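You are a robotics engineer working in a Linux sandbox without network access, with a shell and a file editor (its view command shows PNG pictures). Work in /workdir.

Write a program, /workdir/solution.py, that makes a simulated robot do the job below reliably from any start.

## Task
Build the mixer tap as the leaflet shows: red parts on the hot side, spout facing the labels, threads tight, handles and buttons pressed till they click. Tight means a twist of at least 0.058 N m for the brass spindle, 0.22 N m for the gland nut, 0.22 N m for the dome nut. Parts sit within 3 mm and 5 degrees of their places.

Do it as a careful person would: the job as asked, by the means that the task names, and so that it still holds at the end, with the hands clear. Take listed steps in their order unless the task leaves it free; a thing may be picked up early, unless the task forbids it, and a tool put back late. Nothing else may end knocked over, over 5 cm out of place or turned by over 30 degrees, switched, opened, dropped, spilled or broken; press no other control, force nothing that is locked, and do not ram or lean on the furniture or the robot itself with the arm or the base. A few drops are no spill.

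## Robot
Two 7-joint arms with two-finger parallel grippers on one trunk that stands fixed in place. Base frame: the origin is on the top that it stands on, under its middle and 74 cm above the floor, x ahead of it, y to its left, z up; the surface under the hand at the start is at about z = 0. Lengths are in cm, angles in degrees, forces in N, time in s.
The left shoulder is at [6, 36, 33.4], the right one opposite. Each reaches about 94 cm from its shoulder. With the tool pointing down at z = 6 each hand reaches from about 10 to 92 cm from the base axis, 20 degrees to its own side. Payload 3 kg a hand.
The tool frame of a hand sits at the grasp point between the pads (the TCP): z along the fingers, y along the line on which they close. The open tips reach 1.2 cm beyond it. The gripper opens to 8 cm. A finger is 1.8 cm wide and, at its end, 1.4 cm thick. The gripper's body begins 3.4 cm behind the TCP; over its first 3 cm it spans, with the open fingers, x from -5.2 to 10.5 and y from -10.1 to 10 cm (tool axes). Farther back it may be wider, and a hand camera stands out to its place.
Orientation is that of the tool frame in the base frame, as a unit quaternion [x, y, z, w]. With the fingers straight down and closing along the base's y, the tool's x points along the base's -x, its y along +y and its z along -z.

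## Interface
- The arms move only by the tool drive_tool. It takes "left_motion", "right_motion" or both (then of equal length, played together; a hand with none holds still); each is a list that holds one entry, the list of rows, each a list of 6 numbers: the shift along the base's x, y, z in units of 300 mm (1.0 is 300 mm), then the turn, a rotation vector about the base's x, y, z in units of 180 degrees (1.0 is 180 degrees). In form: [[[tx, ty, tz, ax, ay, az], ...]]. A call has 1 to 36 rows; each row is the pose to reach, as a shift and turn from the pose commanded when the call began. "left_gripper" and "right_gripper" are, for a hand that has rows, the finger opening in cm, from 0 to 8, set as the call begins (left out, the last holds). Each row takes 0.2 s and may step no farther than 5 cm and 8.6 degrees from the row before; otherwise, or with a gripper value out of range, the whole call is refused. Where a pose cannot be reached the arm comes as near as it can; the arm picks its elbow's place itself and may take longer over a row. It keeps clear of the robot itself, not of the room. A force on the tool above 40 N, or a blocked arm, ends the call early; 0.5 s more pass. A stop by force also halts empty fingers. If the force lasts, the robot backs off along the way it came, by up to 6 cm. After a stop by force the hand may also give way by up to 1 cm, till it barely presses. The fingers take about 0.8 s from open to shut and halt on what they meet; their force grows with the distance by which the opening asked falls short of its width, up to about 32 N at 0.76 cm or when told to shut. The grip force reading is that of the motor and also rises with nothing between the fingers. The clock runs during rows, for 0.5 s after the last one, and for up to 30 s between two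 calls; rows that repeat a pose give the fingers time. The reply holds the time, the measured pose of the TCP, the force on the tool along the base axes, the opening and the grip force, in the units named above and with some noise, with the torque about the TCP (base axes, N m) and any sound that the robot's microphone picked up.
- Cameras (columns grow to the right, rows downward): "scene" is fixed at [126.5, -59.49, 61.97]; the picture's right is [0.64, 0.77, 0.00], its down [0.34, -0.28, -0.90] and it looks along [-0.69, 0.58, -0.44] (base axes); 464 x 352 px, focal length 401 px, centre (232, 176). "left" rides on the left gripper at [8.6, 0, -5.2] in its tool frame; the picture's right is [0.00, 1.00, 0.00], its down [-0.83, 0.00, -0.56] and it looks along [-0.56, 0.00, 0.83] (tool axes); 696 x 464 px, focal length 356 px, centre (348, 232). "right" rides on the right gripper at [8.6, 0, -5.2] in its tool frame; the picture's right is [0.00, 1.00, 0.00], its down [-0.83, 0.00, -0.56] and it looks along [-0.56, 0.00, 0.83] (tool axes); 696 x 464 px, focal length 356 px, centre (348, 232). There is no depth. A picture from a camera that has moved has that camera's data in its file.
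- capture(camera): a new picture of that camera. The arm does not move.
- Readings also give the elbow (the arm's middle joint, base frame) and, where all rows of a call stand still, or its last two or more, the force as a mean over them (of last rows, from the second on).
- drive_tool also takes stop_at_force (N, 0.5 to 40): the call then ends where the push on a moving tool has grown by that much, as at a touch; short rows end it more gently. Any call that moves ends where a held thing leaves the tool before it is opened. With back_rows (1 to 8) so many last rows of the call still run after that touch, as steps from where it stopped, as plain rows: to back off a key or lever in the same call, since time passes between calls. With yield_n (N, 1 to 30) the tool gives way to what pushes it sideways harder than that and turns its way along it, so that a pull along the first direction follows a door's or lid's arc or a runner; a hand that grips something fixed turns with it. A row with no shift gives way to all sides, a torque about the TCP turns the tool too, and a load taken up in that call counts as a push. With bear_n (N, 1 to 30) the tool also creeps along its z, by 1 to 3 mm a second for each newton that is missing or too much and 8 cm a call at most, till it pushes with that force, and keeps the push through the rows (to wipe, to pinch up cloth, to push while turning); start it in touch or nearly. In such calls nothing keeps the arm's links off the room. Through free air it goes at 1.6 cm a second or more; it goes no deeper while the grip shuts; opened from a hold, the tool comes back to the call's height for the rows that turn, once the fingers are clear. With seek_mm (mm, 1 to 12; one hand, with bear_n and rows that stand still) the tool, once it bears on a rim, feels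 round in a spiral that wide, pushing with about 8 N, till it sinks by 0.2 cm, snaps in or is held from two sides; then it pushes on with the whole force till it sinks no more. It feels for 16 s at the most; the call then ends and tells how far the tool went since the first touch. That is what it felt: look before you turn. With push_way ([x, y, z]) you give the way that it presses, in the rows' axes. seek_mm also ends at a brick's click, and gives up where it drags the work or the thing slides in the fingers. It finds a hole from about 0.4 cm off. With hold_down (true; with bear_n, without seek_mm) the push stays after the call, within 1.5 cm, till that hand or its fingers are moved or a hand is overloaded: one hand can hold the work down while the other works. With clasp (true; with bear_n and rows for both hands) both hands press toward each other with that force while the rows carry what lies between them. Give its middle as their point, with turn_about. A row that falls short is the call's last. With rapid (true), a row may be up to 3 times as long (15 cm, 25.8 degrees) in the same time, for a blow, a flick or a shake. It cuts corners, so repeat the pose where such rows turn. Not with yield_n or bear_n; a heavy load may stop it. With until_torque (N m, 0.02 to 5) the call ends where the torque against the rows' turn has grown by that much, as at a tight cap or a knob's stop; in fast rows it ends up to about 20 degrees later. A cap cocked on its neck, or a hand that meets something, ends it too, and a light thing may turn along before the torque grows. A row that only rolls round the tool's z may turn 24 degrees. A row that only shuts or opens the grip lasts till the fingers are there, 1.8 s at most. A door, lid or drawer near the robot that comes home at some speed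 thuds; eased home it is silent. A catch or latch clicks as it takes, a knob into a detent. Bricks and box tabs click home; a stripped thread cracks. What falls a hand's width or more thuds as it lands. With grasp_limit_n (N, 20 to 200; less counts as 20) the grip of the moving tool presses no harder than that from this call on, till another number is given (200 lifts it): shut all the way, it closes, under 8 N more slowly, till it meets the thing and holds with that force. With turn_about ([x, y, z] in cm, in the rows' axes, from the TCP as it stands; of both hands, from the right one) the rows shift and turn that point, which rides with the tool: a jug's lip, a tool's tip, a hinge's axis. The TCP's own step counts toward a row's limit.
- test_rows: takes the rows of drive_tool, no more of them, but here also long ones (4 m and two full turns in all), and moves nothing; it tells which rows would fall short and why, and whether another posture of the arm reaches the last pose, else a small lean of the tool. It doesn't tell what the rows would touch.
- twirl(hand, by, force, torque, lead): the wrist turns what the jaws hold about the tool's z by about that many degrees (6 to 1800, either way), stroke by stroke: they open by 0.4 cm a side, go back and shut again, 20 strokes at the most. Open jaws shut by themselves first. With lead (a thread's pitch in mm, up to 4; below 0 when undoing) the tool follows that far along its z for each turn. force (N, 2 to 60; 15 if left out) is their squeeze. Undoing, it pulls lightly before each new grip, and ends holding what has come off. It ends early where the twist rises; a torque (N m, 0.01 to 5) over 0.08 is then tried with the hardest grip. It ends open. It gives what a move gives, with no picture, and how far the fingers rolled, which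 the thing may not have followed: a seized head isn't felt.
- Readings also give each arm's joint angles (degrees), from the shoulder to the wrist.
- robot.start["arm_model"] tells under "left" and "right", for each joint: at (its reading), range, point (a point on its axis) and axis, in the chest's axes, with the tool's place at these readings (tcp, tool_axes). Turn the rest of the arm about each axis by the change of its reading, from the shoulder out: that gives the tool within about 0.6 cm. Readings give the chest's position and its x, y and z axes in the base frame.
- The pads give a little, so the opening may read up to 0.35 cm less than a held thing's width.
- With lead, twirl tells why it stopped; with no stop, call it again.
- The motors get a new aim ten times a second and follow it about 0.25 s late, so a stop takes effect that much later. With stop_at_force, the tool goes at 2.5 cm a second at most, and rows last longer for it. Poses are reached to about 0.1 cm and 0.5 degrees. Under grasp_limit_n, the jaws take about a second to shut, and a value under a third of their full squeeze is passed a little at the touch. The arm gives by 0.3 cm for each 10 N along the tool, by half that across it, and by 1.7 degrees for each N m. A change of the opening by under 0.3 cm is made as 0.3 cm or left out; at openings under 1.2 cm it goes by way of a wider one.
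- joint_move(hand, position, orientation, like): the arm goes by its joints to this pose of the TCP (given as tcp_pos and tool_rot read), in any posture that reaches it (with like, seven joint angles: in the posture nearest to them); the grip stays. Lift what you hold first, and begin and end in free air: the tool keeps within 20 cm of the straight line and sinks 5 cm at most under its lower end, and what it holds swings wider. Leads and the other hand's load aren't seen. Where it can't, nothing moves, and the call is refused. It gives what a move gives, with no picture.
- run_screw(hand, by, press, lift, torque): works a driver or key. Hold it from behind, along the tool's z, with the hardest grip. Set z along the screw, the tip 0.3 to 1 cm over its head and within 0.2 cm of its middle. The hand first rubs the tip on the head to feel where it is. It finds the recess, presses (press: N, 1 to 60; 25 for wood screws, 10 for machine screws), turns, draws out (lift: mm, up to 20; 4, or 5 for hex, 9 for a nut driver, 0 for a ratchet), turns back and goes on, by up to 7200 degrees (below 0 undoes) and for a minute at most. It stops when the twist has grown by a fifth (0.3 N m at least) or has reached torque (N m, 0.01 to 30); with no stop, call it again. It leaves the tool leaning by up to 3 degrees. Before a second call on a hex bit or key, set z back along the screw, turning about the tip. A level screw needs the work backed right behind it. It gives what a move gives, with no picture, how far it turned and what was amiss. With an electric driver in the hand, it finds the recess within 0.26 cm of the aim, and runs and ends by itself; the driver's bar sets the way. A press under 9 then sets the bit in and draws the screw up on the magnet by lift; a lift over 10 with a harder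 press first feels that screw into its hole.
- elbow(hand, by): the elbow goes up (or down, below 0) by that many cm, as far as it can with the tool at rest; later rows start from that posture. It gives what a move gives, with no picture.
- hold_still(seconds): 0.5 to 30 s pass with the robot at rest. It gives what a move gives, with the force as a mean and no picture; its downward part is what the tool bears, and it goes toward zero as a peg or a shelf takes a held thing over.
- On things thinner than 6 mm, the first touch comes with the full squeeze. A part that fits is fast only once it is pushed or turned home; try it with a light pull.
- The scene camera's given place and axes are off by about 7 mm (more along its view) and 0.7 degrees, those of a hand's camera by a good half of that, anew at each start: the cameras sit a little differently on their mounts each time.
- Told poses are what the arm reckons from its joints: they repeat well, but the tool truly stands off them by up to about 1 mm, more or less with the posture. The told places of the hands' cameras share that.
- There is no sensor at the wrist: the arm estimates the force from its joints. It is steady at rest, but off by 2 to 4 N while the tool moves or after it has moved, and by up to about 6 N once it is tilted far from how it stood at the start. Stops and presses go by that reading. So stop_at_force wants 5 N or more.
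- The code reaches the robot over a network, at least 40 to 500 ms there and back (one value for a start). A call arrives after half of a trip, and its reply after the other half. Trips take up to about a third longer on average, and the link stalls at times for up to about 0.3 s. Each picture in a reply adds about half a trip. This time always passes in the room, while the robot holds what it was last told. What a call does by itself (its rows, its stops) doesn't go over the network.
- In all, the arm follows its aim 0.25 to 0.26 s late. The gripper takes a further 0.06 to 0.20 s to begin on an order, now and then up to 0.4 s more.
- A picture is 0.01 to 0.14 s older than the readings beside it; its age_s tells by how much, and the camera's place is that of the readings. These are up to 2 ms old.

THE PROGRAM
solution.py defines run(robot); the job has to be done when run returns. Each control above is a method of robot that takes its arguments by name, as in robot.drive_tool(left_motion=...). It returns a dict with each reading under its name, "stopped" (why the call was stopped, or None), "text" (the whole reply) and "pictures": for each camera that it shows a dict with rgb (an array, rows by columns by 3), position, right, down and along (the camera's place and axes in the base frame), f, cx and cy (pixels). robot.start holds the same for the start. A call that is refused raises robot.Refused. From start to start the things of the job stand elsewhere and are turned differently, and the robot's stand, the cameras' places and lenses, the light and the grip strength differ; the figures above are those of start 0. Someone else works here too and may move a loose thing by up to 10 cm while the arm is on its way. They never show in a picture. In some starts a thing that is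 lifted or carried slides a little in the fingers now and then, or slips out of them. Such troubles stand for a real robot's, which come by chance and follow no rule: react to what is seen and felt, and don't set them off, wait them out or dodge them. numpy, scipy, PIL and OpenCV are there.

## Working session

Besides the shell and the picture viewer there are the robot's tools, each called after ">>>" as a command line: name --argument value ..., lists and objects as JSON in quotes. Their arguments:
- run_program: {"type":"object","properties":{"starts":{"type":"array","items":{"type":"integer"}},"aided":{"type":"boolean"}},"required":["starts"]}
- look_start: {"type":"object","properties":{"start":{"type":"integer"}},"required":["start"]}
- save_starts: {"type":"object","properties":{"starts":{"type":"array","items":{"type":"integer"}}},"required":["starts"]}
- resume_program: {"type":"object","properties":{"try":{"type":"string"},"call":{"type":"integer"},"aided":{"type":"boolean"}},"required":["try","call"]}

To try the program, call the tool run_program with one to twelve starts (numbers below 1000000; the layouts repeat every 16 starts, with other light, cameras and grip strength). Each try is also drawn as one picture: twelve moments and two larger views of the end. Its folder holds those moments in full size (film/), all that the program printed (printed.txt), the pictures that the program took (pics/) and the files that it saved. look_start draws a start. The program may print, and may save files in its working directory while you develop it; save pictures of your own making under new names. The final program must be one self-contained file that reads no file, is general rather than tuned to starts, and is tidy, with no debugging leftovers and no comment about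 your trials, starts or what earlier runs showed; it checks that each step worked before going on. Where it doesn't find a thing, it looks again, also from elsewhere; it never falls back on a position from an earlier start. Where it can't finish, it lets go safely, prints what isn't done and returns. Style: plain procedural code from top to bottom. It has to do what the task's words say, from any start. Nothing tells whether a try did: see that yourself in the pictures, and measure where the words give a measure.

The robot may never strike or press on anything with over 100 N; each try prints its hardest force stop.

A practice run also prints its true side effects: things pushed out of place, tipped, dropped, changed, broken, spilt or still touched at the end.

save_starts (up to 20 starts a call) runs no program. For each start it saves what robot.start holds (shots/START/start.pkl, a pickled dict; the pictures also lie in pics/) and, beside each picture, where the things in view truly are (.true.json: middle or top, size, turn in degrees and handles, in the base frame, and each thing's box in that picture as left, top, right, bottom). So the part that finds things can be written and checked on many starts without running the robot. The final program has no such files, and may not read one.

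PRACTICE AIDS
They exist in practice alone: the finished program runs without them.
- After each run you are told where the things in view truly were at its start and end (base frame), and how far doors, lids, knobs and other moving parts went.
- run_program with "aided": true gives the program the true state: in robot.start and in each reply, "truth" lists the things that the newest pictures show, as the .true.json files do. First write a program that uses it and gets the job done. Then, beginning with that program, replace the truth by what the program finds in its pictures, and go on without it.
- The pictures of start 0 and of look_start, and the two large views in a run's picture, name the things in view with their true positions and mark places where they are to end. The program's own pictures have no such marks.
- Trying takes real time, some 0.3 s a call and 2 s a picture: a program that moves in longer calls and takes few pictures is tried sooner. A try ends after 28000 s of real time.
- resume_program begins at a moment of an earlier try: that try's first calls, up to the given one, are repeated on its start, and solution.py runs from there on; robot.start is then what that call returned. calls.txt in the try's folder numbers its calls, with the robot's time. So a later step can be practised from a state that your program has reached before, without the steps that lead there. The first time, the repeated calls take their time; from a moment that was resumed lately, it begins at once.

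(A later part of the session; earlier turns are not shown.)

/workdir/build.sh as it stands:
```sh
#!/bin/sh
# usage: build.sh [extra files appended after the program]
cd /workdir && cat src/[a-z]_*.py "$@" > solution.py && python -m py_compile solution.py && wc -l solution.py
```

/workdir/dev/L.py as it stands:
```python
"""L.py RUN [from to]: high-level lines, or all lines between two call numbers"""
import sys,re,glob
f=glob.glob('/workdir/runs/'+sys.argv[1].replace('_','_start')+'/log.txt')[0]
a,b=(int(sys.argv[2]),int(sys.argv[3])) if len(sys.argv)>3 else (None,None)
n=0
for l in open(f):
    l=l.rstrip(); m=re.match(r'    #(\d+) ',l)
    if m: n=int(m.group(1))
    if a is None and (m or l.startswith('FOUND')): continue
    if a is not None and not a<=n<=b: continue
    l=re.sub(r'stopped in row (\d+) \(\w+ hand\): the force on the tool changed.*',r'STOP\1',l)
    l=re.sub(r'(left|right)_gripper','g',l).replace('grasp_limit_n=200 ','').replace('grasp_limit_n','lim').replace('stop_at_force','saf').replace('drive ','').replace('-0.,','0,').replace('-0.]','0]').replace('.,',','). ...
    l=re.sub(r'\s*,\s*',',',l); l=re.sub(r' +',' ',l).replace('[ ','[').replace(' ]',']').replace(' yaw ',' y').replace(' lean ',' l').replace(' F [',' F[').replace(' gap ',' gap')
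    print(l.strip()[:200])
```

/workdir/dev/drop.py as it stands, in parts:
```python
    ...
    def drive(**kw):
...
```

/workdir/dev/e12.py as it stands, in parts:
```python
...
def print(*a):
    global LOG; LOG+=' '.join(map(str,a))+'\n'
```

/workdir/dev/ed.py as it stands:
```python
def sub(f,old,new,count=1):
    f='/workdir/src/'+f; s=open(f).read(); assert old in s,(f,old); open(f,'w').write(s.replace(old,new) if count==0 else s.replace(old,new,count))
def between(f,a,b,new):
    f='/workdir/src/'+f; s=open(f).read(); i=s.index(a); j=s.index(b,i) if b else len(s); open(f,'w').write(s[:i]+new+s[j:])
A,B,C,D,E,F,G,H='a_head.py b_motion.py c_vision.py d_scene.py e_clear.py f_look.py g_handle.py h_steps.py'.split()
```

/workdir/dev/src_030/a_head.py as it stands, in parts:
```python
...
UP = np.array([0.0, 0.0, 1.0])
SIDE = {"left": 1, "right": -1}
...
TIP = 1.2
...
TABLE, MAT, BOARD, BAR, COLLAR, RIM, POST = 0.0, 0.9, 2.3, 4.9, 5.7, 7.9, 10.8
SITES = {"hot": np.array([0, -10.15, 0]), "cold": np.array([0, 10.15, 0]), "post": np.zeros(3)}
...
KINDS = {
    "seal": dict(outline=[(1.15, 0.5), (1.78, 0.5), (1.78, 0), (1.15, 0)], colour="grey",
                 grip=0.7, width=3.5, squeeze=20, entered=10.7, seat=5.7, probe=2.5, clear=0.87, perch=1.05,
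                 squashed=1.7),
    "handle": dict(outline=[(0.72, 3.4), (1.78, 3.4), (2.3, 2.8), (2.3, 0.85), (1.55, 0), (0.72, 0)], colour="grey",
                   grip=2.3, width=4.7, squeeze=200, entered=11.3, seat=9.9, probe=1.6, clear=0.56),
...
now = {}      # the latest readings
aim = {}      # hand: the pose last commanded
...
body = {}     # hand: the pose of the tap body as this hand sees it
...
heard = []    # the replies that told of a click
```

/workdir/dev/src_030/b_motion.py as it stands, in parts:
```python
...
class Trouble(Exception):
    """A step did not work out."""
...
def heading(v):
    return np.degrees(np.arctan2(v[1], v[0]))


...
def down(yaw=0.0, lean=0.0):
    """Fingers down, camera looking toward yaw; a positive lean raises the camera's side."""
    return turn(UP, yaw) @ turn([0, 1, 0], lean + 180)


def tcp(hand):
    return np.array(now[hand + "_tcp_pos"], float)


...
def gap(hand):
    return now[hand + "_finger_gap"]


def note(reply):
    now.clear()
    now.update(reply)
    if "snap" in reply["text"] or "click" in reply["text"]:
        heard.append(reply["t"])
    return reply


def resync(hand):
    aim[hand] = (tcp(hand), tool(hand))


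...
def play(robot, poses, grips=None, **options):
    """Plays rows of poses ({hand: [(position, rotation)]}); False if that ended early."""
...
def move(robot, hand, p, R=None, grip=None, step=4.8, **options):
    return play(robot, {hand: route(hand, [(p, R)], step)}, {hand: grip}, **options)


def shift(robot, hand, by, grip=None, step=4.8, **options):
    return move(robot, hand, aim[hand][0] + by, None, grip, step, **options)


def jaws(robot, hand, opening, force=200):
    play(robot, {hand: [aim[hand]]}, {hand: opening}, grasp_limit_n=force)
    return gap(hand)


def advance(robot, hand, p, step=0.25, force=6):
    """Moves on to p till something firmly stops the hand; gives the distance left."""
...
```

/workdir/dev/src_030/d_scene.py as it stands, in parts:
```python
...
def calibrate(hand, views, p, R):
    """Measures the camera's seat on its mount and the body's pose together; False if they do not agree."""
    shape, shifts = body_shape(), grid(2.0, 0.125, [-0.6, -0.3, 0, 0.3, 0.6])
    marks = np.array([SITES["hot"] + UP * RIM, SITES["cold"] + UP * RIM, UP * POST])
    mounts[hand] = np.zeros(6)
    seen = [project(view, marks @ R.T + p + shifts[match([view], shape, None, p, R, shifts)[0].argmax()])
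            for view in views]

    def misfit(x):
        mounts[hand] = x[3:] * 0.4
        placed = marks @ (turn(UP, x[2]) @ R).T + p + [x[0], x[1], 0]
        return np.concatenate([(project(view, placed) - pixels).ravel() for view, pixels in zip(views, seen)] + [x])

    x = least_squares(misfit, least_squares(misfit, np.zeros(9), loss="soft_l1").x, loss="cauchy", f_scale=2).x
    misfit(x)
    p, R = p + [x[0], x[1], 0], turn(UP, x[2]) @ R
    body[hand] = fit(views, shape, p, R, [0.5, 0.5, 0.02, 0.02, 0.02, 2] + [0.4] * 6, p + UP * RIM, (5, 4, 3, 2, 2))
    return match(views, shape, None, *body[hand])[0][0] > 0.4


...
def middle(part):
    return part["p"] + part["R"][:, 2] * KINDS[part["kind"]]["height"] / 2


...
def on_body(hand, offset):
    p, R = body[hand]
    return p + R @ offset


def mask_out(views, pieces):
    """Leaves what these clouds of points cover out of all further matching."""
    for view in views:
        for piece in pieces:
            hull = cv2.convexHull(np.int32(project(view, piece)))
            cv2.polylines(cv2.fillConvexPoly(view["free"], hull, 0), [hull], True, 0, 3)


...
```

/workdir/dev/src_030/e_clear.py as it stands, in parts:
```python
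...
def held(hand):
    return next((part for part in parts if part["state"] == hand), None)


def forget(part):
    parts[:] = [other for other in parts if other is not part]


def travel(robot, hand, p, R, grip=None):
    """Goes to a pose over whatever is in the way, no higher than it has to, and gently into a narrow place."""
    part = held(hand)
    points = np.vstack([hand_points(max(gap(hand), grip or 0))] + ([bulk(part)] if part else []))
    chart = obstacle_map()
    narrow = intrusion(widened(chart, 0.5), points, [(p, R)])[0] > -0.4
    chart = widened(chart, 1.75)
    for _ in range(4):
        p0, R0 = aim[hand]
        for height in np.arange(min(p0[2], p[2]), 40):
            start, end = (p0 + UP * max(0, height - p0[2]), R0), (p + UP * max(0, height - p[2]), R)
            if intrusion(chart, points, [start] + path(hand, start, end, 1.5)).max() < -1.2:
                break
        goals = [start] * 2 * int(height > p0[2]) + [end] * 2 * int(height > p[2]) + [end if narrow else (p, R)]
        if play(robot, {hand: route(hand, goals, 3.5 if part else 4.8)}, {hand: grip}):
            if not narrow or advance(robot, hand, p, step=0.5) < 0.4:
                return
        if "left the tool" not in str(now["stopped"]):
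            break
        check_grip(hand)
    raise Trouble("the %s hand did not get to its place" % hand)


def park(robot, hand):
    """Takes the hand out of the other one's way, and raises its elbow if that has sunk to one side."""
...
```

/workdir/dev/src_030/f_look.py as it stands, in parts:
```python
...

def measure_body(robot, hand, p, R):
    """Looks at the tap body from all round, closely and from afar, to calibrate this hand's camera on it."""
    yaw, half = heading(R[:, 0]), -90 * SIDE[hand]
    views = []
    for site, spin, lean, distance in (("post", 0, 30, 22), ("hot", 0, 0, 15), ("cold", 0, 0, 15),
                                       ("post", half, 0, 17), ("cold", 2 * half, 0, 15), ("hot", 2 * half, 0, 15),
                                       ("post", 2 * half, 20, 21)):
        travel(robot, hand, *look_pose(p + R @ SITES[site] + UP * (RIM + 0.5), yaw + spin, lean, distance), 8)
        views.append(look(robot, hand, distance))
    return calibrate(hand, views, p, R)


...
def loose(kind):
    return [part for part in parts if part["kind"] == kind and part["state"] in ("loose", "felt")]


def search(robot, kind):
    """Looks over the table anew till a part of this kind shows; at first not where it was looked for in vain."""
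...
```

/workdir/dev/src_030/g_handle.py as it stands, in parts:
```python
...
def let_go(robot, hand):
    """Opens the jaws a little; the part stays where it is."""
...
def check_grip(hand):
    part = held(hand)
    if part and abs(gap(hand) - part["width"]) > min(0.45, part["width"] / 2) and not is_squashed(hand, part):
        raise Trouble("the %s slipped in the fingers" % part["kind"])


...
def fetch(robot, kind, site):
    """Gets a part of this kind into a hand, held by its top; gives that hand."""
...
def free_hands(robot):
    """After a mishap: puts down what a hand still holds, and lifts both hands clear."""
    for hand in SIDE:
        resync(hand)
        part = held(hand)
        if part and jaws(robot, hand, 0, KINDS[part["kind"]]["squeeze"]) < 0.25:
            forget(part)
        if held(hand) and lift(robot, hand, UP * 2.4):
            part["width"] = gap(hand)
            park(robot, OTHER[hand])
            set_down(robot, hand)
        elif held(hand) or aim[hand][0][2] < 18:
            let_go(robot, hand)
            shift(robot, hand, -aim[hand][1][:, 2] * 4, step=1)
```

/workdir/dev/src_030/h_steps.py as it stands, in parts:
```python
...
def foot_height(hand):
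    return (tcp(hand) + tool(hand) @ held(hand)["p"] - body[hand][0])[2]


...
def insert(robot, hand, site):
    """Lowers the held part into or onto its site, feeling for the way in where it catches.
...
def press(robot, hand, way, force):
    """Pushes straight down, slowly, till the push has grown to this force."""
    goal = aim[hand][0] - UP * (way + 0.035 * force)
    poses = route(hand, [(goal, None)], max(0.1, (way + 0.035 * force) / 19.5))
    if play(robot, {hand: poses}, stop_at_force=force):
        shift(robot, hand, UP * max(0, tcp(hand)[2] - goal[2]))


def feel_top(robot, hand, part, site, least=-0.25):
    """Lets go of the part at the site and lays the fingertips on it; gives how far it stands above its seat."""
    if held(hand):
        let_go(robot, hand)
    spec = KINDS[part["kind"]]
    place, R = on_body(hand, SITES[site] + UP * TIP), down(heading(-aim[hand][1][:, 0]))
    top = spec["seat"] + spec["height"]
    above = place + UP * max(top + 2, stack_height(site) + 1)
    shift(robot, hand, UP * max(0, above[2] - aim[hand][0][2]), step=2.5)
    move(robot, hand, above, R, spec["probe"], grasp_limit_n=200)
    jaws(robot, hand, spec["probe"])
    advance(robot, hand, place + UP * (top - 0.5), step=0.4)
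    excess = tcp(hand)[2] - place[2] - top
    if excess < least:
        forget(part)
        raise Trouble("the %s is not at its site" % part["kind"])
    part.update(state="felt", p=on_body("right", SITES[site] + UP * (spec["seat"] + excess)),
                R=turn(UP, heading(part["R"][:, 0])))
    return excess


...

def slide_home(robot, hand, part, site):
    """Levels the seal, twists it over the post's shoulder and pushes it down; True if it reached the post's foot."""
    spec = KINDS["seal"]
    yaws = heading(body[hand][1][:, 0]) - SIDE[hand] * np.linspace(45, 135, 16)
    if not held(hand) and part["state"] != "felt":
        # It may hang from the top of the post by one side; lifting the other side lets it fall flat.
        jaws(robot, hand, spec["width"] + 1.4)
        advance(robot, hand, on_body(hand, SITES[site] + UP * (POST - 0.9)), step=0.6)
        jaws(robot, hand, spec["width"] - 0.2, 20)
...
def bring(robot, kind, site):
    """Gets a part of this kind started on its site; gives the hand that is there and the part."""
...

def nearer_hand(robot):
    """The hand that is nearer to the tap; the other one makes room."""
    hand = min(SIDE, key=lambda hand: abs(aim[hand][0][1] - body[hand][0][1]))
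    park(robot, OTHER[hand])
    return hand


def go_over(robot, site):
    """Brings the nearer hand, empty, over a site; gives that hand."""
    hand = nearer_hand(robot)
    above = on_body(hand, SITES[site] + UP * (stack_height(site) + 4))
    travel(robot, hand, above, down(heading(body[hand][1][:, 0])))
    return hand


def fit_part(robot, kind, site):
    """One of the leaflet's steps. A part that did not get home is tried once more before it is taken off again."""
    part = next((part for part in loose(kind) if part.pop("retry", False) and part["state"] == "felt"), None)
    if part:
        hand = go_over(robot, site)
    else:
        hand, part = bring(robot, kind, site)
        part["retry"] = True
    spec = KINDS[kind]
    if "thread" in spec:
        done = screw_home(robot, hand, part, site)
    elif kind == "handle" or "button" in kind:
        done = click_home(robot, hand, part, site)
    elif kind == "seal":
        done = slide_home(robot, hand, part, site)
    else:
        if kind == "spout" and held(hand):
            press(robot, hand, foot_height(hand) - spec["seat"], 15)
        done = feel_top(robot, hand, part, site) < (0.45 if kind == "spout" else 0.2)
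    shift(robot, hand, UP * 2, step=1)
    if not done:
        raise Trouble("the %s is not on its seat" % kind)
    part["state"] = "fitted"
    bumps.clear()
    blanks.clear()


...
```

```bash
cd /workdir; python - <<'EOF'
exec(open('dev/ed.py').read())
sub(D,"[0.5, 0.5, 0.02, 0.02, 0.02, 2] + [0.4] * 6","[0.5, 0.5, 0, 0.02, 0.02, 2] + [0.4] * 6")
sub(F,'''def measure_body(robot, hand, p, R):
    """Looks at the tap body from all round, closely and from afar, to calibrate this hand's camera on it."""
''','''def touch_post(robot, hand):
    """Lays the fingertips on the post to correct the body's height for this hand; False if the post is not there."""
    p, R = body[hand]
    top = on_body(hand, UP * (POST + TIP))
    travel(robot, hand, top + UP * 2, down(heading(R[:, 0])), 0)
    jaws(robot, hand, 0)
    advance(robot, hand, top - UP * 0.6, step=0.4)
    error = tcp(hand)[2] - top[2]
    body[hand] = p + UP * error, R
    shift(robot, hand, UP * 2, step=1)
    return abs(error) < 0.4


def measure_body(robot, hand, p, R):
    """Looks at the tap body from all round, closely and from afar, to calibrate this hand's camera on it."""
''')
sub(F,"    return calibrate(hand, views, p, R)\n","    return calibrate(hand, views, p, R) and touch_post(robot, hand)\n")
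sub(D,'''def mask_out(views, pieces):''','''def site_under(part):
    """The site that the part is over, if any."""
    return next((site for site, offset in SITES.items()
                 if np.linalg.norm((middle(part) - on_body("right", offset))[:2]) < 1.2), None)


def mask_out(views, pieces):''')
sub(G,'''        if part and jaws(robot, hand, 0, KINDS[part["kind"]]["squeeze"]) < 0.25:
            forget(part)
''','''        if part and jaws(robot, hand, 0, KINDS[part["kind"]]["squeeze"]) < 0.25:
            let_go(robot, hand)
            if not site_under(part):  # what slips out right over a site may have fallen into place
                forget(part)
''')
sub(H,'''        check_grip(hand)
        if foot_height(hand) < spec["entered"]:
            return
''','''        check_grip(hand)
        # A part may have slid down in the fingers, and one whose thread has caught must not be lifted again.
        if foot_height(hand) < spec["entered"] + 1.0 * ("thread" in spec):
            return
''')
sub(H,'''def feel_top(robot, hand, part, site, least=-0.25):
    """Lets go of the part at the site and lays the fingertips on it; gives how far it stands above its seat."""
    if held(hand):
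        let_go(robot, hand)
    spec = KINDS[part["kind"]]
''','''def feel_top(robot, hand, part, site):
    """Lets go of the part at the site and lays the fingertips on it; gives how far it stands above its seat."""
    spec = KINDS[part["kind"]]
    least = -0.25 if held(hand) else -min(0.25, spec["height"] / 2)
    if held(hand):
        let_go(robot, hand)
''')
between(H,'def slide_home','def nearer_hand','''def level_seal(robot, hand, yaw):
    """Lifts the seal a little by its sides and lets it fall flat, for it may hang on the post by one side."""
    width, above = KINDS["seal"]["width"], on_body(hand, UP * (POST + 2.2))
    if held(hand):
        let_go(robot, hand)
    shift(robot, hand, UP * max(0, above[2] - aim[hand][0][2]), step=2)
    move(robot, hand, above, down(yaw), width + 1.4)
    advance(robot, hand, above - UP * 3.4, step=0.6)
    jaws(robot, hand, width - 0.2, 20)
    shift(robot, hand, UP * 1.2, step=0.3)
    jaws(robot, hand, width + 1.4)


def feel_seal(robot, hand, part):
    """How far the seal stands above its seat. The hand leans, for upright its palm would meet the post first."""
    spec, R = KINDS["seal"], down(heading(body[hand][1][:, 0]), 45)
    place = on_body(hand, [0.5, 0, spec["seat"] + spec["height"]]) - R @ [-0.9, 0, TIP]
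    shift(robot, hand, UP * 7, step=2)
    move(robot, hand, place + UP * 7, R)
    advance(robot, hand, place - UP * 0.6, step=0.4)
    excess = tcp(hand)[2] - place[2]
    move(robot, hand, place + UP * 7, step=2)
    if excess < -spec["height"] / 2:
        forget(part)
        raise Trouble("the seal is not at its site")
    return excess


def slide_home(robot, hand, part, site):
    """Levels the seal, twists it over the post's shoulder and pushes it down; True if it lies at the post's foot."""
    spec = KINDS["seal"]
    yaws = heading(body[hand][1][:, 0]) - SIDE[hand] * np.linspace(45, 135, 16)
    seated = on_body(hand, UP * (spec["seat"] + spec["height"] + TIP))
    for flat_enough in np.arange(3.75, 4.7, 0.15):
        level_seal(robot, hand, yaws[0])
        excess = feel_top(robot, hand, part, site)
        if 2.9 < excess < flat_enough:
            play(robot, {hand: [(aim[hand][0], down(yaw)) for yaw in yaws]}, bear_n=9)
            resync(hand)
        yaws = yaws[::-1]
        for _ in range(3):
            excess = tcp(hand)[2] - seated[2]
            wedged = gap(hand) > spec["probe"] + 0.12
            if 0.15 < excess < flat_enough and not wedged:
                move(robot, hand, seated + UP * (excess + 0.4), down(heading(-aim[hand][1][:, 0])))
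                press(robot, hand, excess + 0.4, 30)
        if tcp(hand)[2] - seated[2] < 0.25 and feel_seal(robot, hand, part) < 0.25:
            return True
    return False


''')
sub(H,'''    part = next((part for part in loose(kind) if part.pop("retry", False) and part["state"] == "felt"), None)
    if part:
        hand = go_over(robot, site)
    else:
        hand, part = bring(robot, kind, site)
        part["retry"] = True
''','''    part = next((part for part in loose(kind) if site_under(part) == site and not part.pop("retried", False)), None)
    if part:
        part["retried"] = True
        hand = go_over(robot, site)
    else:
        hand = fetch(robot, kind, site)
        part = held(hand)
        heard.clear()
        insert(robot, hand, site)
''')
sub(H,"A part that did not get home is tried once more before it is taken off again.","A part left at the site is tried once more before it is taken off again.")
EOF
grep -n "least" src/*.py dev/wrap.py; python dev/L.py 030_83 352 385 | cut -c1-210 | grep -v FOUND
```

```text
src/a_head.py:10:from scipy.optimize import least_squares
src/c_vision.py:268:        x = least_squares(misfit, x, args=(marks,), loss="cauchy", f_scale=reach / 4, max_nfev=8).x
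src/d_scene.py:59:    x = least_squares(misfit, least_squares(misfit, np.zeros(9), loss="soft_l1").x, loss="cauchy", f_scale=2).x
src/h_steps.py:67:    least = -0.25 if held(hand) else -min(0.25, spec["height"] / 2)
src/h_steps.py:78:    if excess < least:
#352 t1108 r [50.54,-5.89,16.13] y90 l0 F[-1,2,0] gap3.48 E-2
INHAND #353 0. [0.02,-0.,4.09] [0,0,-1] spout [50.54,-5.92,12.04] tilt 0 hd -0 sc 0.87 T-m [-0.04,0.04,-0.14] tilt 1
#354 t1109 r [50.5,-5.9,15.73] y90 l0 F[0,2,0] gap3.48 E-3
#355 t1114 r saf=6 [50.46,-5.94,10.9] y90 l0 F[0,1,-1] gap3.48 E-3 STOP20
#356 t1116 r saf=6 [50.47,-5.94,10.89] y90 l0 F[0,1,0] gap3.48 E-4 STOP3
#357 t1133 r bear_n=9 seek_mm=3 [50.47,-6.,10.82] y90 l1 F[-3,-2,9] gap3.45 E-4 the right tool went since the first touch: [0.0,-0.07,-0.09]
#358 t1135 r [50.51,-5.77,15.82] y91 l0 F[-2,1,-2] gap3.45 E-3
INHAND #359 0. [0.02,-0.,4.09] [0,0,-1] spout [50.5,-5.79,11.73] tilt 0 hd 0 sc 0.87 T-m [-0.0,0.04,0.09] tilt 0
#360 t1137 r [50.53,-5.94,15.74] y90 l0 F[-1,2,-2] gap3.45 E-3
#361 t1142 r saf=6 [50.46,-5.98,10.84] y90 l0 F[-1,2,0] gap3.45 E-4
#362 t1143 r saf=6 [50.43,-5.98,10.84] y90 l0 F[-3,1,2] gap3.45 E-4 STOP3
#363 t1144 r saf=6 [50.48,-5.99,10.86] y90 l0 F[-2,2,-2] gap3.45 E-4 STOP2
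#364 t1151 r bear_n=9 seek_mm=3 [50.4,-6.03,10.81] y91 l1 F[0,3,1] gap3.45 E-4 the right tool went since the first touch: [-0.09,-0.07,0.0] | stopped in row 3 (right hand): it sank and bears again,or 
#365 t1153 r [50.48,-5.89,16.18] y90 l0 F[-2,2,-1] gap3.45 E-3
INHAND #366 0. [0.02,-0.,4.09] [0,0,-1] spout [50.49,-5.93,12.09] tilt 0 hd 0 sc 0.87 T-m [0.01,0.01,0.09] tilt 0
#367 t1154 r [50.56,-5.97,15.77] y90 l0 F[-1,1,-1] gap3.45 E-3
#368 t1159 r saf=6 [50.45,-5.94,10.81] y90 l0 F[-2,1,0] gap3.45 E-4
#369 t1160 r saf=6 [50.43,-5.95,10.81] y90 l0 F[-2,1,1] gap3.45 E-4 STOP2
#370 t1162 r saf=6 [50.43,-5.95,10.81] y90 l0 F[-1,1,0] gap3.45 E-4 STOP3
#371 t1168 r bear_n=9 seek_mm=3 [50.42,-6.03,10.8] y91 l0 F[-2,3,1] gap3.45 E-4 the right tool went since the first touch: [-0.04,-0.08,0.0] | stopped in row 3 (right hand): it sank and bears again,or
!! TROUBLE fit_part the spout does not go in
#372 t1169 r g=0.0 [50.43,-6.04,10.8] y91 l0 F[-2,3,1] gap3.45 E-4
#373 t1171 r saf=10 [50.4,-6.06,13.23] y91 l0 F[-1,2,-1] gap3.45 E-3
#374 t1176 r [63.54,-23.97,6.99] y0 l0 F[-1,2,-1] gap3.45 E-1
#375 t1179 r saf=6 [63.55,-23.91,5.51] y-0 l0 F[-1,2,0] gap3.45 E-1 STOP8
#376 t1180 r saf=6 [63.54,-23.9,5.51] y-0 l0 F[-2,1,2] gap3.45 E-1 STOP3
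#377 t1182 r g=4.65 [63.55,-23.9,5.51] y-0 l0 F[-1,2,2] gap4.67 E-1
#378 t1183 r [63.54,-23.94,9.49] y-0 l0 F[-1,2,0] gap4.67 E-1
SETDOWN #378 [63.54,-23.94,9.49]
#379 t1186 r g=8.0 [63.42,-32.66,15.76] y90 l0 F[-1,2,1] gap7.95 E-3
#381 t1190 r g=8.0 [59.73,-28.93,15.73] y-1 l0 F[-2,1,1] gap7.95 E-1
LOCATE #382 True spout [63.58,-23.88,1.03] tilt 4 hd -90 sc 0.94 T-m [-0.08,-0.13,0.67] tilt 3
#383 t1199 r g=4.59 [63.45,-24.31,8.05] y0 l4 F[-1,1,1] gap4.55 E-2
#384 t1201 r saf=6 [63.52,-24.14,5.15] y0 l4 F[-2,1,2] gap4.55 E-2
#385 t1203 r g=0.0 [63.51,-24.16,5.14] y0 l4 F[-2,0,2] gap3.48 E-2
```

```bash
cd /workdir; for r in 80 83 84 88 90 93; do echo == $r; python dev/L.py 030_$r | grep -E "TROUBLE|False|SPOUT|HINDR|SETDOWN|SCORES" | sed 's/SCORES.*MISSING/MISSING/' | cut -c1-150; done; grep -l "leant" runs/030*/log.txt
```

```text
== 80
MISSING [] cpu 49
SPOUT #361 44.74 [([55.0,3.6,8.2],135.0)]
SPOUT #372 0.69 [([56.9,-0.9,8.2],91.0)]
SPOUT #409 0.82 [([56.8,-0.9,8.4],90.0)]
SPOUT #512 0.33 [([56.9,-0.9,8.4],90.0)]
== 83
MISSING [] cpu 52
SETDOWN #343 [63.52,-23.97,8.87]
!! TROUBLE fit_part the spout does not go in
SETDOWN #378 [63.54,-23.94,9.49]
SPOUT #405 -0.44 [([56.9,-6.0,8.2],90.0)]
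SPOUT #415 1.05 [([56.9,-5.8,8.2],91.0)]
SETDOWN #430 [60.45,17.03,6.3]
SPOUT #466 0.90 [([56.8,-5.9,8.4],91.0)]
SPOUT #577 0.45 [([56.9,-5.9,8.4],91.0)]
== 84
MISSING [] cpu 101
SETDOWN #100 [52.52,-35.04,6.65]
!! TROUBLE fit_part the jaws missed the gland nut
LOCATE #271 False gland nut [63.78,-32.0,0.87] tilt 0 hd 32 sc 0.90 T-m [0.42,6.9,0.03] tilt 0
MISSING [] cpu 125
!! TROUBLE fit_part the seal slipped in the fingers
MISSING [] cpu 133
!! TROUBLE fit_part the spout slipped in the fingers
MISSING [] cpu 356
SETDOWN #466 [61.55,-34.99,7.54]
SETDOWN #481 [61.47,-35.94,9.33]
SPOUT #511 0.10 [([56.9,-10.9,8.2],90.0)]
SPOUT #521 0.54 [([56.9,-10.9,8.2],91.0)]
SETDOWN #537 [53.44,16.08,6.7]
SETDOWN #550 [53.39,16.03,7.2]
SPOUT #586 0.31 [([56.8,-10.9,8.4],90.0)]
!! TROUBLE fit_part the handle slipped in the fingers
!! TROUBLE fit_part the handle slipped in the fingers
MISSING [] cpu 386
SPOUT #730 0.35 [([56.9,-10.9,8.4],90.0)]
== 88
MISSING [] cpu 53
!! TROUBLE fit_part the washer slipped in the fingers
MISSING [] cpu 68
!! TROUBLE fit_part the washer slipped in the fingers
MISSING [] cpu 72
SPOUT #425 -0.21 [([56.9,-6.0,8.2],90.0)]
SPOUT #435 0.33 [([56.9,-5.9,8.2],91.0)]
SPOUT #472 -0.75 [([56.9,-6.0,8.4],90.0)]
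SETDOWN #513 [50.49,22.98,7.38]
SPOUT #587 -0.87 [([56.9,-6.0,8.4],90.0)]
== 90
MISSING [] cpu 65
SPOUT #361 0.47 [([56.9,-5.9,8.2],90.0)]
SPOUT #398 -1.59 [([56.8,-6.1,8.4],88.0)]
SPOUT #495 -2.17 [([56.9,-6.1,8.4],88.0)]
== 93
MISSING [] cpu 68
SETDOWN #146 [50.45,15.11,6.23]
SPOUT #385 0.04 [([56.9,-11.0,8.2],90.0)]
SPOUT #395 0.96 [([56.9,-10.9,8.2],91.0)]
SPOUT #432 -0.45 [([56.8,-11.0,8.4],90.0)]
SPOUT #547 -0.31 [([56.9,-11.0,8.4],90.0)]
```

```bash
cd /workdir; for r in 80 83 84 88 90 93; do echo -n "$r: "; grep -E "heard|^DONE (handle|red b|blue b)" runs/030_start$r/log.txt | awk '/^DONE/{printf "%s| ", $2; next} {match($0,/heard[^|]*/); printf "%s ", substr($0,RSTART+7,12)}'; echo; done; n=$(grep -E "^DONE handle cold" runs/030_start93/log.txt | grep -o "#[0-9]*" | tr -d '#'); python dev/L.py 030_93 $((n+10)) $((n+42)) | cut -c1-200
```

```text
80: snap handle| snap handle| snap red| snap blue| 
83: snap | stopp handle| snap handle| snap red| snap blue| 
84: thud | stopp snap handle| snap handle| snap red| snap blue| 
88: thud | stopp thud | stopp snap handle| snap handle| snap red| snap blue| 
90: snap handle| snap handle| snap pop snap red| snap blue| 
93: snap | stopp handle| snap handle| snap red| snap blue| 
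#488 t1408 l [50.47,-21.13,15.88] y-0 l0 F[2,2,0] gap2.08 E4
#489 t1410 l saf=6 [50.47,-21.15,14.85] y-0 l0 F[0,1,-1] gap2.08 E4 STOP7
#490 t1412 l saf=6 [50.46,-21.15,14.64] y-0 l0 F[0,1,0] gap2.08 E4 STOP3
#491 t1413 l saf=6 [50.46,-21.16,14.64] y-0 l0 F[0,2,0] gap2.08 E4 STOP2
IN red button foot 12.85
#492 t1416 l saf=30 [50.46,-21.18,14.6] y-0 l0 F[-4,6,18] gap2.08 E4
#493 t1417 l [50.45,-21.11,14.63] y-0 l0 F[0,1,-1] gap2.08 E4
#494 t1418 l g=3.28 [50.45,-21.12,14.62] y-0 l0 F[0,1,-1] gap3.28 E4
#495 t1419 l [50.52,-21.07,17.39] y-0 l0 F[0,0,-3] gap3.28 E4
#496 t1420 l g=0.0 [50.51,-21.07,17.37] y-0 l0 F[0,0,-4] gap0.00 E4
#497 t1421 l g=0.0 [50.51,-21.07,17.37] y-0 l0 F[0,0,-4] gap0.00 E4
#498 t1423 l saf=6 [50.5,-21.03,15.49] y-0 l0 F[1,0,2] gap0.00 E4 STOP7
#499 t1424 l saf=6 [50.52,-21.07,15.48] y-0 l0 F[0,1,2] gap0.00 E4 STOP2
FEEL red button left 0.03
#500 t1427 l saf=33 [50.53,-21.13,15.45] y-0 l0 F[-5,7,21] gap0.00 E4
#501 t1428 l [50.53,-21.1,15.49] y-0 l0 F[0,1,1] gap0.00 E4
#502 t1429 l [50.45,-21.04,17.41] y-0 l0 F[1,0,-1] gap0.00 E4 heard: snap
#503 t1429 l g=0.0 [50.46,-21.14,17.44] y-0 l0 F[1,1,-2] gap0.00 E4
#504 t1430 l g=0.0 [50.45,-21.15,17.46] y-0 l0 F[1,1,-1] gap0.00 E4
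#505 t1432 l saf=6 [50.48,-21.11,15.53] y-0 l0 F[1,3,1] gap0.00 E4 STOP7
#506 t1433 l saf=6 [50.48,-21.11,15.53] y-0 l0 F[1,2,0] gap0.00 E4 STOP2
FEEL red button left 0.08
#507 t1434 l [50.48,-21.1,17.48] y-0 l0 F[1,1,-2] gap0.00 E4
DONE red button hot t1434 #507 cpu 107
#508 t1438 l [45.95,46.98,29.99] y0 l0 F[2,0,-2] gap0.00 E3
#509 t1440 r g=8.0 [52.24,-52.43,9.66] y0 l0 F[2,0,1] gap7.96 E1
#511 t1444 r g=8.0 [53.06,-51.52,9.7] y-90 l0 F[1,-1,0] gap7.96 E4
LOCATE #512 True blue button [52.94,-52.56,1.55] tilt 180 hd -131 sc 1.00 T-m [-0.04,-0.04,0.03] tilt 180
#513 t1446 r g=3.28 [52.91,-52.52,4.71] y-75 l0 F[0,-2,0] gap3.32 E4
#514 t1448 r saf=6 [52.97,-52.5,1.78] y-75 l0 F[0,-1,0] gap3.32 E4
#515 t1450 r g=0.0 [52.97,-52.51,1.79] y-75 l0 F[0,-1,0] gap2.04 E4
#516 t1452 r saf=10 [52.96,-52.56,4.17] y-75 l0 F[2,-2,0] gap2.04 E4
PICK right pass cost 6 gap2.04 [-0.04,0.,0.24] [0.01,-0.,1.]
#517 t1456 r [56.34,-11.24,28.17] y63 l79 F[0,-2,2] gap2.04 E-7
#518 t1458 r [56.98,-3.02,32.98] y90 l90 F[0,-1,3] gap2.04 E-8
INHAND #519 0. [-0.04,0.,0.24] [0.01,-0.,1.] blue button [56.98,-2.78,33.02] tilt 90 hd 90 sc 1.00 T-m [0.02,-0.1,-0.12] tilt 90
```

```bash
cd /workdir; for r in 83 93 90 80 88; do echo == $r; python dev/L.py 030_$r 0 999 | grep -E "heard: (snap|pop)" | cut -c1-150; done; n=$(grep -E "heard: pop" runs/030_start90/log.txt | grep -o "#[0-9]*" | tr -d '#'); python dev/L.py 030_90 $((n-5)) $((n+12)) | cut -c1-200; grep -h "heard" runs/0[12]*/log.txt runs/030*/log.txt | grep -o "heard[^|]*" | sort | uniq -c
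```

```text
== 83
#480 t1565 l saf=30 [50.6,-16.16,12.11] y0 l0 F[-2,0,2] gap4.73 E4 heard: snap | stopped in row 16 (left hand): the force on the tool passed its limit
#511 t1624 r saf=33 [50.53,4.28,14.48] y0 l0 F[-6,-3,25] gap1.54 E-7 heard: snap
#541 t1680 l saf=33 [50.62,-16.21,15.45] y-0 l0 F[-7,7,23] gap0.00 E-1 heard: snap
#566 t1726 r g=3.26 [50.53,4.24,14.49] y-0 l0 F[-1,1,2] gap3.25 E-9 heard: snap
== 93
#447 t1340 r saf=30 [50.44,-21.07,12.19] y0 l0 F[1,-2,1] gap4.72 E-2 heard: snap | STOP18
#469 t1379 l saf=30 [50.53,-0.84,12.05] y0 l0 F[-4,8,20] gap4.76 E5 heard: snap
#502 t1429 l [50.45,-21.04,17.41] y-0 l0 F[1,0,-1] gap0.00 E4 heard: snap
#534 t1493 l saf=30 [50.49,-0.86,14.62] y0 l0 F[-7,8,25] gap2.04 E4 heard: snap
== 90
#413 t1301 r saf=30 [50.44,-16.09,12.09] y0 l0 F[-10,-4,23] gap4.72 E-0 heard: snap
#436 t1344 l saf=30 [50.51,4.16,12.11] y0 l1 F[-9,6,24] gap4.78 E6 heard: snap
#458 t1382 l saf=30 [50.51,-16.15,14.5] y0 l0 F[-7,7,19] gap2.10 E7 heard: snap
#459 t1383 l [50.51,-16.09,14.53] y0 l0 F[-2,0,1] gap2.08 E7 heard: pop
#460 t1384 l g=3.28 [50.53,-16.08,14.53] y0 l0 F[0,1,1] gap3.28 E7 heard: snap
#482 t1425 r saf=30 [50.43,4.23,14.47] y-0 l0 F[-10,-7,22] gap2.08 E-4 heard: snap
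== 80
#424 t1408 r saf=30 [50.44,-11.1,12.19] y-0 l1 F[-11,-2,26] gap4.79 E0 head pan,tilt: [-5.3,56.3] | heard: snap
#448 t1455 l saf=30 [50.46,9.19,12.16] y-0 l0 F[-8,6,27] gap4.81 E6 head pan,tilt: [-5.3,56.3] | heard: snap
#477 t1508 l saf=33 [50.54,-11.21,15.43] y0 l0 F[-5,5,23] gap0.00 E7 head pan,tilt: [-5.3,56.3] | heard: snap
#499 t1552 r saf=30 [50.42,9.18,14.52] y0 l0 F[-8,-6,22] gap2.07 E4 head pan,tilt: [-5.3,56.3] | heard: snap
== 88
#487 t1414 r saf=30 [50.49,-16.15,12.13] y0 l0 F[-8,-3,26] gap4.73 E-3 heard: snap
#528 t1496 l saf=30 [50.49,4.13,12.04] y-0 l0 F[-8,4,24] gap4.82 E-18 heard: snap
#550 t1537 l saf=30 [50.58,-16.17,14.55] y0 l0 F[-6,5,21] gap2.07 E-15 heard: snap
#576 t1582 r g=3.29 [50.46,4.15,14.5] y-0 l0 F[2,2,3] gap3.28 E-9 heard: snap
#455 t1375 l [50.56,-16.15,15.94] y0 l0 F[-1,-1,1] gap2.08 E6
#456 t1377 l saf=6 [50.57,-16.19,15.03] y0 l0 F[-1,0,1] gap2.08 E7 STOP6
#457 t1378 l saf=6 [50.53,-16.18,14.99] y0 l0 F[-1,0,1] gap2.08 E7 STOP3
IN red button foot 13.10
#458 t1382 l saf=30 [50.51,-16.15,14.5] y0 l0 F[-7,7,19] gap2.10 E7 heard: snap
#459 t1383 l [50.51,-16.09,14.53] y0 l0 F[-2,0,1] gap2.08 E7 heard: pop
#460 t1384 l g=3.28 [50.53,-16.08,14.53] y0 l0 F[0,1,1] gap3.28 E7 heard: snap
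#461 t1385 l [50.54,-16.1,17.47] y0 l0 F[-1,1,-1] gap3.28 E6
#462 t1387 l g=0.0 [50.56,-16.11,17.47] y0 l0 F[-1,1,-1] gap0.00 E6
#463 t1388 l g=0.0 [50.56,-16.11,17.47] y0 l0 F[-1,1,-1] gap0.00 E6
#464 t1390 l saf=6 [50.58,-16.15,15.43] y0 l0 F[0,1,1] gap0.00 E6 STOP7
#465 t1391 l saf=6 [50.58,-16.15,15.43] y0 l0 F[0,2,1] gap0.00 E6 STOP2
FEEL red button left -0.07
#466 t1392 l [50.56,-16.13,17.39] y0 l0 F[0,1,-2] gap0.00 E6
DONE red button hot t1392 #466 cpu 99
#467 t1396 l [45.98,47.01,30.03] y-0 l0 F[-1,0,-2] gap0.00 E0
#468 t1399 r g=8.0 [47.24,-42.78,10.54] y-90 l0 F[-2,-1,0] gap8.00 E1
#470 t1403 r g=8.0 [46.36,-43.64,10.5] y-0 l0 F[-1,0,2] gap8.00 E0
LOCATE #471 True blue button [47.28,-43.75,0.9] tilt 0 hd 60 sc 1.14 T-m [0.02,-0.05,0.02] tilt 0
      3 heard: pop
     72 heard: snap
     10 heard: snap 
     28 heard: thud
      7 heard: thud 
      1 heard: thud, thud
```

```bash
cd /workdir; python - <<'EOF'
import glob,re,collections
c=collections.Counter()
for f in sorted(glob.glob('runs/*/log.txt')):
    ev=[]; npress=0
    for l in open(f):
        m=re.search(r'heard: ([a-z, ]+)',l)
        if m and 'thud' not in m.group(1): ev.append(m.group(1).strip())
        if re.search(r'stop_at_force=3[03]',l): npress+=1
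        if l.startswith('DONE'):
            if 'handle' in l or 'button' in l:
                c[('handle' if 'handle' in l else 'button',tuple(ev),npress)]+=1
                if not ev or ev[-1]!='snap': print(f,l.strip(),ev)
            elif ev: print('other',f,l.strip(),ev)
            ev=[]; npress=0
for k,v in sorted(c.items()): print(k,v)
EOF
```

```text
runs/020_start1/log.txt DONE blue button cold t1668 #677 cpu 220 ['snap', 'pop']
runs/020_start4/log.txt DONE blue button cold t1674 #649 cpu 185 ['snap', 'pop']
runs/023_start52/log.txt DONE handle hot t1653 #705 cpu 358 []
('button', ('snap',), 1) 21
('button', ('snap',), 2) 12
('button', ('snap',), 3) 1
('button', ('snap', 'pop'), 1) 2
('button', ('snap', 'pop', 'snap'), 1) 1
('button', ('snap', 'snap'), 1) 1
('handle', (), 3) 1
('handle', ('snap',), 1) 38
('handle', ('snap',), 2) 1
```

```bash
cd /workdir; python dev/L.py 023_52 684 705 | cut -c1-170; echo; n=$(grep -E "heard: pop" runs/020_start1/log.txt | grep -o "#[0-9]*" | tr -d '#'); python dev/L.py 020_1 $((n-4)) $((n+7)) | cut -c1-170;  n=$(grep -E "heard: pop" runs/020_start4/log.txt | grep -o "#[0-9]*" | tr -d '#'); python dev/L.py 020_4 $((n-3)) $((n+7)) | cut -c1-170; python dev/L.py 030_83 503 513 | cut -c1-170
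```

```text
#684 t1626 l [50.5,-21.09,12.25] y-0 l0 F[1,0,0] gap4.75
#685 t1627 l g=5.95 [50.51,-21.08,12.13] y-0 l0 F[1,0,0] gap5.95
#686 t1628 l [50.46,-21.08,16.51] y-0 l0 F[1,1,0] gap5.95
#687 t1630 l g=1.6 [50.53,-21.13,16.56] y-0 l0 F[1,1,0] gap1.61
#688 t1630 l g=1.6 [50.53,-21.14,16.56] y-0 l0 F[1,1,-1] gap1.61
#689 t1632 l saf=6 [50.52,-21.14,14.58] y-0 l0 F[-1,1,1] gap1.61 STOP7
#690 t1634 l saf=6 [50.54,-21.15,14.58] y-0 l0 F[0,1,0] gap1.61 STOP2
FEEL handle left 0.02
#691 t1636 l saf=33 [50.58,-21.21,14.56] y-0 l0 F[-4,5,18] gap1.61
#692 t1637 l [50.51,-21.14,14.57] y-0 l0 F[0,0,1] gap1.61
#693 t1638 l [50.48,-21.11,16.48] y-0 l0 F[1,0,0] gap1.61
#694 t1639 l g=1.6 [50.49,-21.14,16.52] y-0 l0 F[1,1,0] gap1.61
#695 t1640 l g=1.6 [50.49,-21.14,16.52] y-0 l0 F[1,1,0] gap1.61
#696 t1642 l saf=6 [50.5,-21.14,14.57] y-0 l0 F[1,1,0] gap1.61 STOP7
#697 t1643 l saf=6 [50.53,-21.18,14.57] y-0 l0 F[1,1,0] gap1.61 STOP2
FEEL handle left 0.01
#698 t1646 l saf=33 [50.56,-21.22,14.55] y-0 l0 F[-2,6,18] gap1.61
#699 t1647 l [50.49,-21.12,14.59] y-0 l0 F[1,0,1] gap1.61
#700 t1648 l [50.5,-21.13,16.6] y-0 l0 F[1,1,0] gap1.61
#701 t1648 l g=1.6 [50.55,-21.11,16.55] y-0 l0 F[0,1,0] gap1.61
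#702 t1649 l g=1.6 [50.55,-21.11,16.55] y-0 l0 F[1,1,0] gap1.61
#703 t1651 l saf=6 [50.6,-21.16,14.59] y-0 l0 F[0,1,1] gap1.61 STOP7
#704 t1652 l saf=6 [50.59,-21.14,14.59] y0 l0 F[1,0,0] gap1.61 STOP2
FEEL handle left 0.03
#705 t1653 l [50.55,-21.08,16.54] y-0 l0 F[1,1,-2] gap1.61
DONE handle hot t1653 #705 cpu 358

#666 t1652 r [50.4,9.06,15.98] y0 l0 F[1,2,-1] gap2.07
#667 t1654 r saf=6 [50.45,9.08,14.91] y0 l0 F[1,2,0] gap2.07 STOP7
#668 t1656 r saf=6 [50.45,9.09,14.9] y0 l0 F[0,2,0] gap2.07 STOP3
IN blue button foot 13.08
#669 t1659 r saf=30 [50.44,9.1,14.5] y0 l0 F[-5,-4,22] gap2.07 heard: snap
#670 t1660 r [50.45,9.08,14.57] y0 l0 F[0,2,3] gap2.07 heard: pop
#671 t1661 r g=3.27 [50.46,9.09,14.52] y0 l0 F[1,3,1] gap3.26
#672 t1662 r [50.48,9.04,17.43] y0 l0 F[1,3,-1] gap3.26
#673 t1663 r g=0.0 [50.54,9.13,17.42] y0 l0 F[2,2,-1] gap0.00
#674 t1664 r g=0.0 [50.53,9.13,17.41] y0 l0 F[1,3,0] gap0.00
#675 t1666 r saf=6 [50.52,9.16,15.58] y0 l0 F[1,2,1] gap0.00 STOP7
#676 t1667 r saf=6 [50.54,9.16,15.58] y0 l0 F[1,2,0] gap0.00 STOP2
FEEL blue button right 0.08
#677 t1668 r [50.51,9.12,17.54] y0 l0 F[1,3,0] gap0.00
DONE blue button cold t1668 #677 cpu 220
#639 t1659 r saf=6 [50.52,-0.87,14.93] y-0 l0 F[0,-1,2] gap2.07 STOP6
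#640 t1660 r saf=6 [50.53,-0.86,14.94] y-0 l0 F[-1,-1,1] gap2.07 STOP2
IN blue button foot 13.15
#641 t1664 r saf=30 [50.52,-0.77,14.48] y-0 l0 F[-10,-5,23] gap2.11 heard: snap
#642 t1664 r [50.53,-0.84,14.57] y-0 l0 F[-2,1,4] gap2.07 heard: pop
#643 t1666 r g=3.27 [50.52,-0.82,14.5] y-0 l0 F[0,0,0] gap3.28
#644 t1667 r [50.5,-0.84,17.4] y-0 l0 F[0,-1,0] gap3.28
#645 t1668 r g=0.0 [50.5,-0.84,17.4] y-0 l0 F[0,-1,0] gap0.00
#646 t1669 r g=0.0 [50.5,-0.84,17.4] y-0 l0 F[0,-1,0] gap0.00
#647 t1671 r saf=6 [50.51,-0.8,15.55] y-0 l0 F[-1,0,0] gap0.00 STOP7
#648 t1672 r saf=6 [50.55,-0.79,15.55] y-0 l0 F[0,-1,1] gap0.00 STOP2
FEEL blue button right 0.07
#649 t1674 r [50.49,-0.86,17.53] y-0 l0 F[0,-2,0] gap0.00
DONE blue button cold t1674 #649 cpu 185
#503 t1611 r saf=30 [50.58,4.24,12.24] y0 l0 F[-8,-6,24] gap4.81 E-7
#504 t1612 r [50.5,4.18,12.28] y0 l0 F[-1,2,2] gap4.81 E-7
#505 t1614 r g=6.01 [50.5,4.18,12.27] y0 l0 F[-1,2,1] gap6.00 E-7
#506 t1615 r [50.48,4.23,16.46] y0 l0 F[-1,2,0] gap6.00 E-6
#507 t1616 r g=1.6 [50.47,4.2,16.52] y0 l0 F[0,2,1] gap1.57 E-6
#508 t1618 r g=1.6 [50.47,4.19,16.52] y0 l0 F[0,2,1] gap1.57 E-6
#509 t1620 r saf=6 [50.48,4.25,14.61] y0 l0 F[-1,2,2] gap1.57 E-7 STOP7
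#510 t1621 r saf=6 [50.51,4.27,14.61] y0 l0 F[0,2,1] gap1.57 E-7 STOP2
FEEL handle right 0.07
#511 t1624 r saf=33 [50.53,4.28,14.48] y0 l0 F[-6,-3,25] gap1.54 E-7 heard: snap
#512 t1626 r [50.5,4.23,14.5] y0 l0 F[0,2,1] gap1.59 E-7
#513 t1626 r [50.44,4.2,16.56] y0 l0 F[-2,2,1] gap1.57 E-6
```

```bash
cd /workdir; cat > dev/x9.py <<'EOF'


import re
LOG = []
def run(robot):
    try: go(robot)
    finally: open('log.txt', 'w').write('\n'.join(LOG) + '\n')
def go(robot):
    note(robot.start); h = 'left'
    for k in SIDE: resync(k)
    P = np.array([50.5, -21.12, 0]); drive = robot.drive_tool; S = []
    class Rb:
        Refused = robot.Refused
        def drive_tool(s, **kw):
            r = drive(**kw); S.extend(re.findall(r'heard: ([a-z, ]+)', r['text'])); 
            if 'limit' in str(r['stopped']): S.append('LIMIT')
            return r
    rb = Rb()
    def say(tag):
        LOG.append('%s z%.2f F%s %s' % (tag, tcp(h)[2], np.round(now[h + '_force']).astype(int).tolist(), ' '.join(S))); S.clear()
    def feel():
        move(rb, h, np.append(aim[h][0][:2], 17.4), step=1); move(rb, h, P + UP * 17.4, None, 0); jaws(rb, h, 0); advance(rb, h, P + UP * 15, step=0.4); say(' feel')
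    def bear(n, rows=6):
        play(rb, {h: [aim[h]] * rows}, bear_n=n); say(' bear%d' % n); resync(h); shift(rb, h, UP * 0.5, step=0.5); say('  off')
    def pull():
        move(rb, h, P + UP * 16.5, step=1); jaws(rb, h, 3.3); advance(rb, h, P + UP * 14.55, step=0.4); jaws(rb, h, 0)
        for k in range(12):
            shift(rb, h, UP * 0.08, step=0.1); pop = 'pop' in S; say('  pull')
            if pop or tcp(h)[2] > 14.85: break
        jaws(rb, h, 3.3); say('  open')
    feel(); feel(); bear(30); feel(); bear(30); feel()
    for seq in ([8, 12, 16, 20, 24, 30], [30], [30]):
        pull(); feel()
        for n in seq:
            bear(n); feel()
EOF
./build.sh dev/x9.py
```

```text
1665 solution.py
```

>>> resume_program --try "030_start93" --call 507

```text
start 93: the program ran to its end; ended at 1584 s after 129 calls; force stops 1, the hardest at 40 N; side effects: mx button hot is still touched; picture: runs/033_start93/film.png
truly, at the start (base frame, cm): red jumper valve middle [67.0, 6.8, 2.5], turned 147.0 degrees; brass washer middle [67.0, -38.5, 2.2], turned 90.0 degrees; cone packing middle [59.5, -45.0, 2.3], turned 90.0 degrees; black jumper valve middle [54.1, -43.5, 2.5], turned -73.0 degrees; brass washer middle [67.0, 16.5, 2.2], turned 90.0 degrees; cone packing middle [59.5, 23.0, 2.3], turned 90.0 degrees; spout seal middle [67.0, -45.0, 2.2], turned 90.0 degrees; swivel spout middle [69.1, -12.4, 2.7], turned -46.0 degrees; brass spindle middle [42.4, -33.4, 1.7], turned 156.0 degrees; gland nut middle [53.0, -34.6, 2.0], turned -113.0 degrees; fluted handle middle [41.7, -44.6, 2.6], turned 102.0 degrees; red index button middle [71.1, 13.5, 1.7], turned -131.0 degrees; brass spindle middle [43.2, 4.6, 1.7], turned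 165.0 degrees; gland nut middle [41.8, -9.1, 2.0], turned -171.0 degrees; fluted handle middle [34.8, 15.9, 1.7], turned -45.0 degrees; blue index button middle [52.9, -52.6, 0.8], turned 92.0 degrees
truly, at the end (base frame, cm): red jumper valve middle [50.5, -21.2, 7.1], turned 143.0 degrees; brass washer middle [50.6, -0.9, 8.0], turned 91.0 degrees; cone packing middle [50.5, -0.9, 8.5], turned 91.0 degrees; swivel spout middle [56.9, -11.1, 8.4], turned 90.0 degrees; gland nut middle [50.5, -21.2, 8.1], turned -125.0 degrees; fluted handle middle [50.5, -21.2, 11.6], turned 103.0 degrees; red index button middle [50.5, -21.2, 13.4], turned -132.0 degrees; gland nut middle [50.5, -0.9, 8.1], turned -180.0 degrees; fluted handle middle [50.5, -0.9, 11.6], turned -45.0 degrees; blue index button middle [52.9, -52.6, 0.8], turned 92.0 degrees; dome nut middle [50.5, -11.1, 10.9], turned -169.0 degrees; mixer body middle [50.5, -11.1, 5.9], turned 90.0 degrees; tap board middle [55.5, -11.0, 1.6], turned 90.0 degrees; tap leaflet middle [24.2, -17.5, 13.3], turned 95.0 degrees
```

```bash
cd /workdir; cat runs/033_start93/log.txt | sed 's/, /,/g' | tr '\n' ';' | sed 's/; feel/\n feel/g'
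```

```text
 feel z15.50 F[2,2,0] 
 feel z15.51 F[2,2,1] ; bear30 z15.49 F[-8,14,31] ;  off z15.49 F[-4,8,22] 
 feel z15.49 F[0,2,2] ; bear30 z15.48 F[-8,13,29] ;  off z15.48 F[-5,9,22] 
 feel z15.50 F[2,3,3] ;  pull z14.62 F[1,1,0] pop;  open z14.62 F[1,2,0] 
 feel z15.47 F[2,0,0] ; bear8 z15.46 F[1,1,8] ;  off z15.47 F[2,0,2] 
 feel z15.49 F[1,1,1] ; bear12 z15.48 F[0,3,12] ;  off z15.50 F[1,1,4] 
 feel z15.50 F[0,0,1] ; bear16 z15.46 F[-4,4,16] ;  off z15.48 F[-2,0,8] 
 feel z15.50 F[2,2,0] ; bear20 z15.45 F[-3,7,20] ;  off z15.47 F[0,4,12] 
 feel z15.50 F[2,0,1] ; bear24 z15.37 F[-4,9,24] snap;  off z15.38 F[-1,6,16] 
 feel z15.38 F[2,3,1] ; bear30 z15.36 F[-6,13,31] ;  off z15.36 F[-4,9,22] 
 feel z15.39 F[0,2,2] ;  pull z14.54 F[5,-3,-2] ;  pull z14.54 F[5,-3,-2] ;  pull z14.54 F[6,-4,-3] ;  pull z14.54 F[6,-5,-5] ;  pull z14.54 F[5,-5,-7] ;  pull z14.54 F[4,-3,-7] ;  pull z14.54 F[4,-3,-8] ;  pull z14.55 F[4,-4,-10] ;  pull z14.58 F[5,-4,-10] ;  pull z15.35 F[3,1,-2] pop;  open z15.34 F[3,1,-2] 
 feel z15.50 F[2,0,0] ; bear30 z15.36 F[-6,9,30] snap;  off z15.36 F[-4,6,22] 
 feel z15.38 F[2,1,1] ;  pull z14.53 F[4,0,-2] ;  pull z14.53 F[4,0,-5] ;  pull z14.53 F[4,0,-6] ;  pull z14.53 F[4,0,-8] ;  pull z14.58 F[4,1,-10] ;  pull z14.63 F[3,1,-11] ;  pull z14.71 F[3,2,-11] ;  pull z15.15 F[2,2,0] pop;  open z15.25 F[2,2,0] 
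 feel z15.49 F[0,2,1] ; bear30 z15.36 F[-7,10,30] snap;  off z15.36 F[-4,7,21] 
 feel z15.38 F[2,2,0] ;
```

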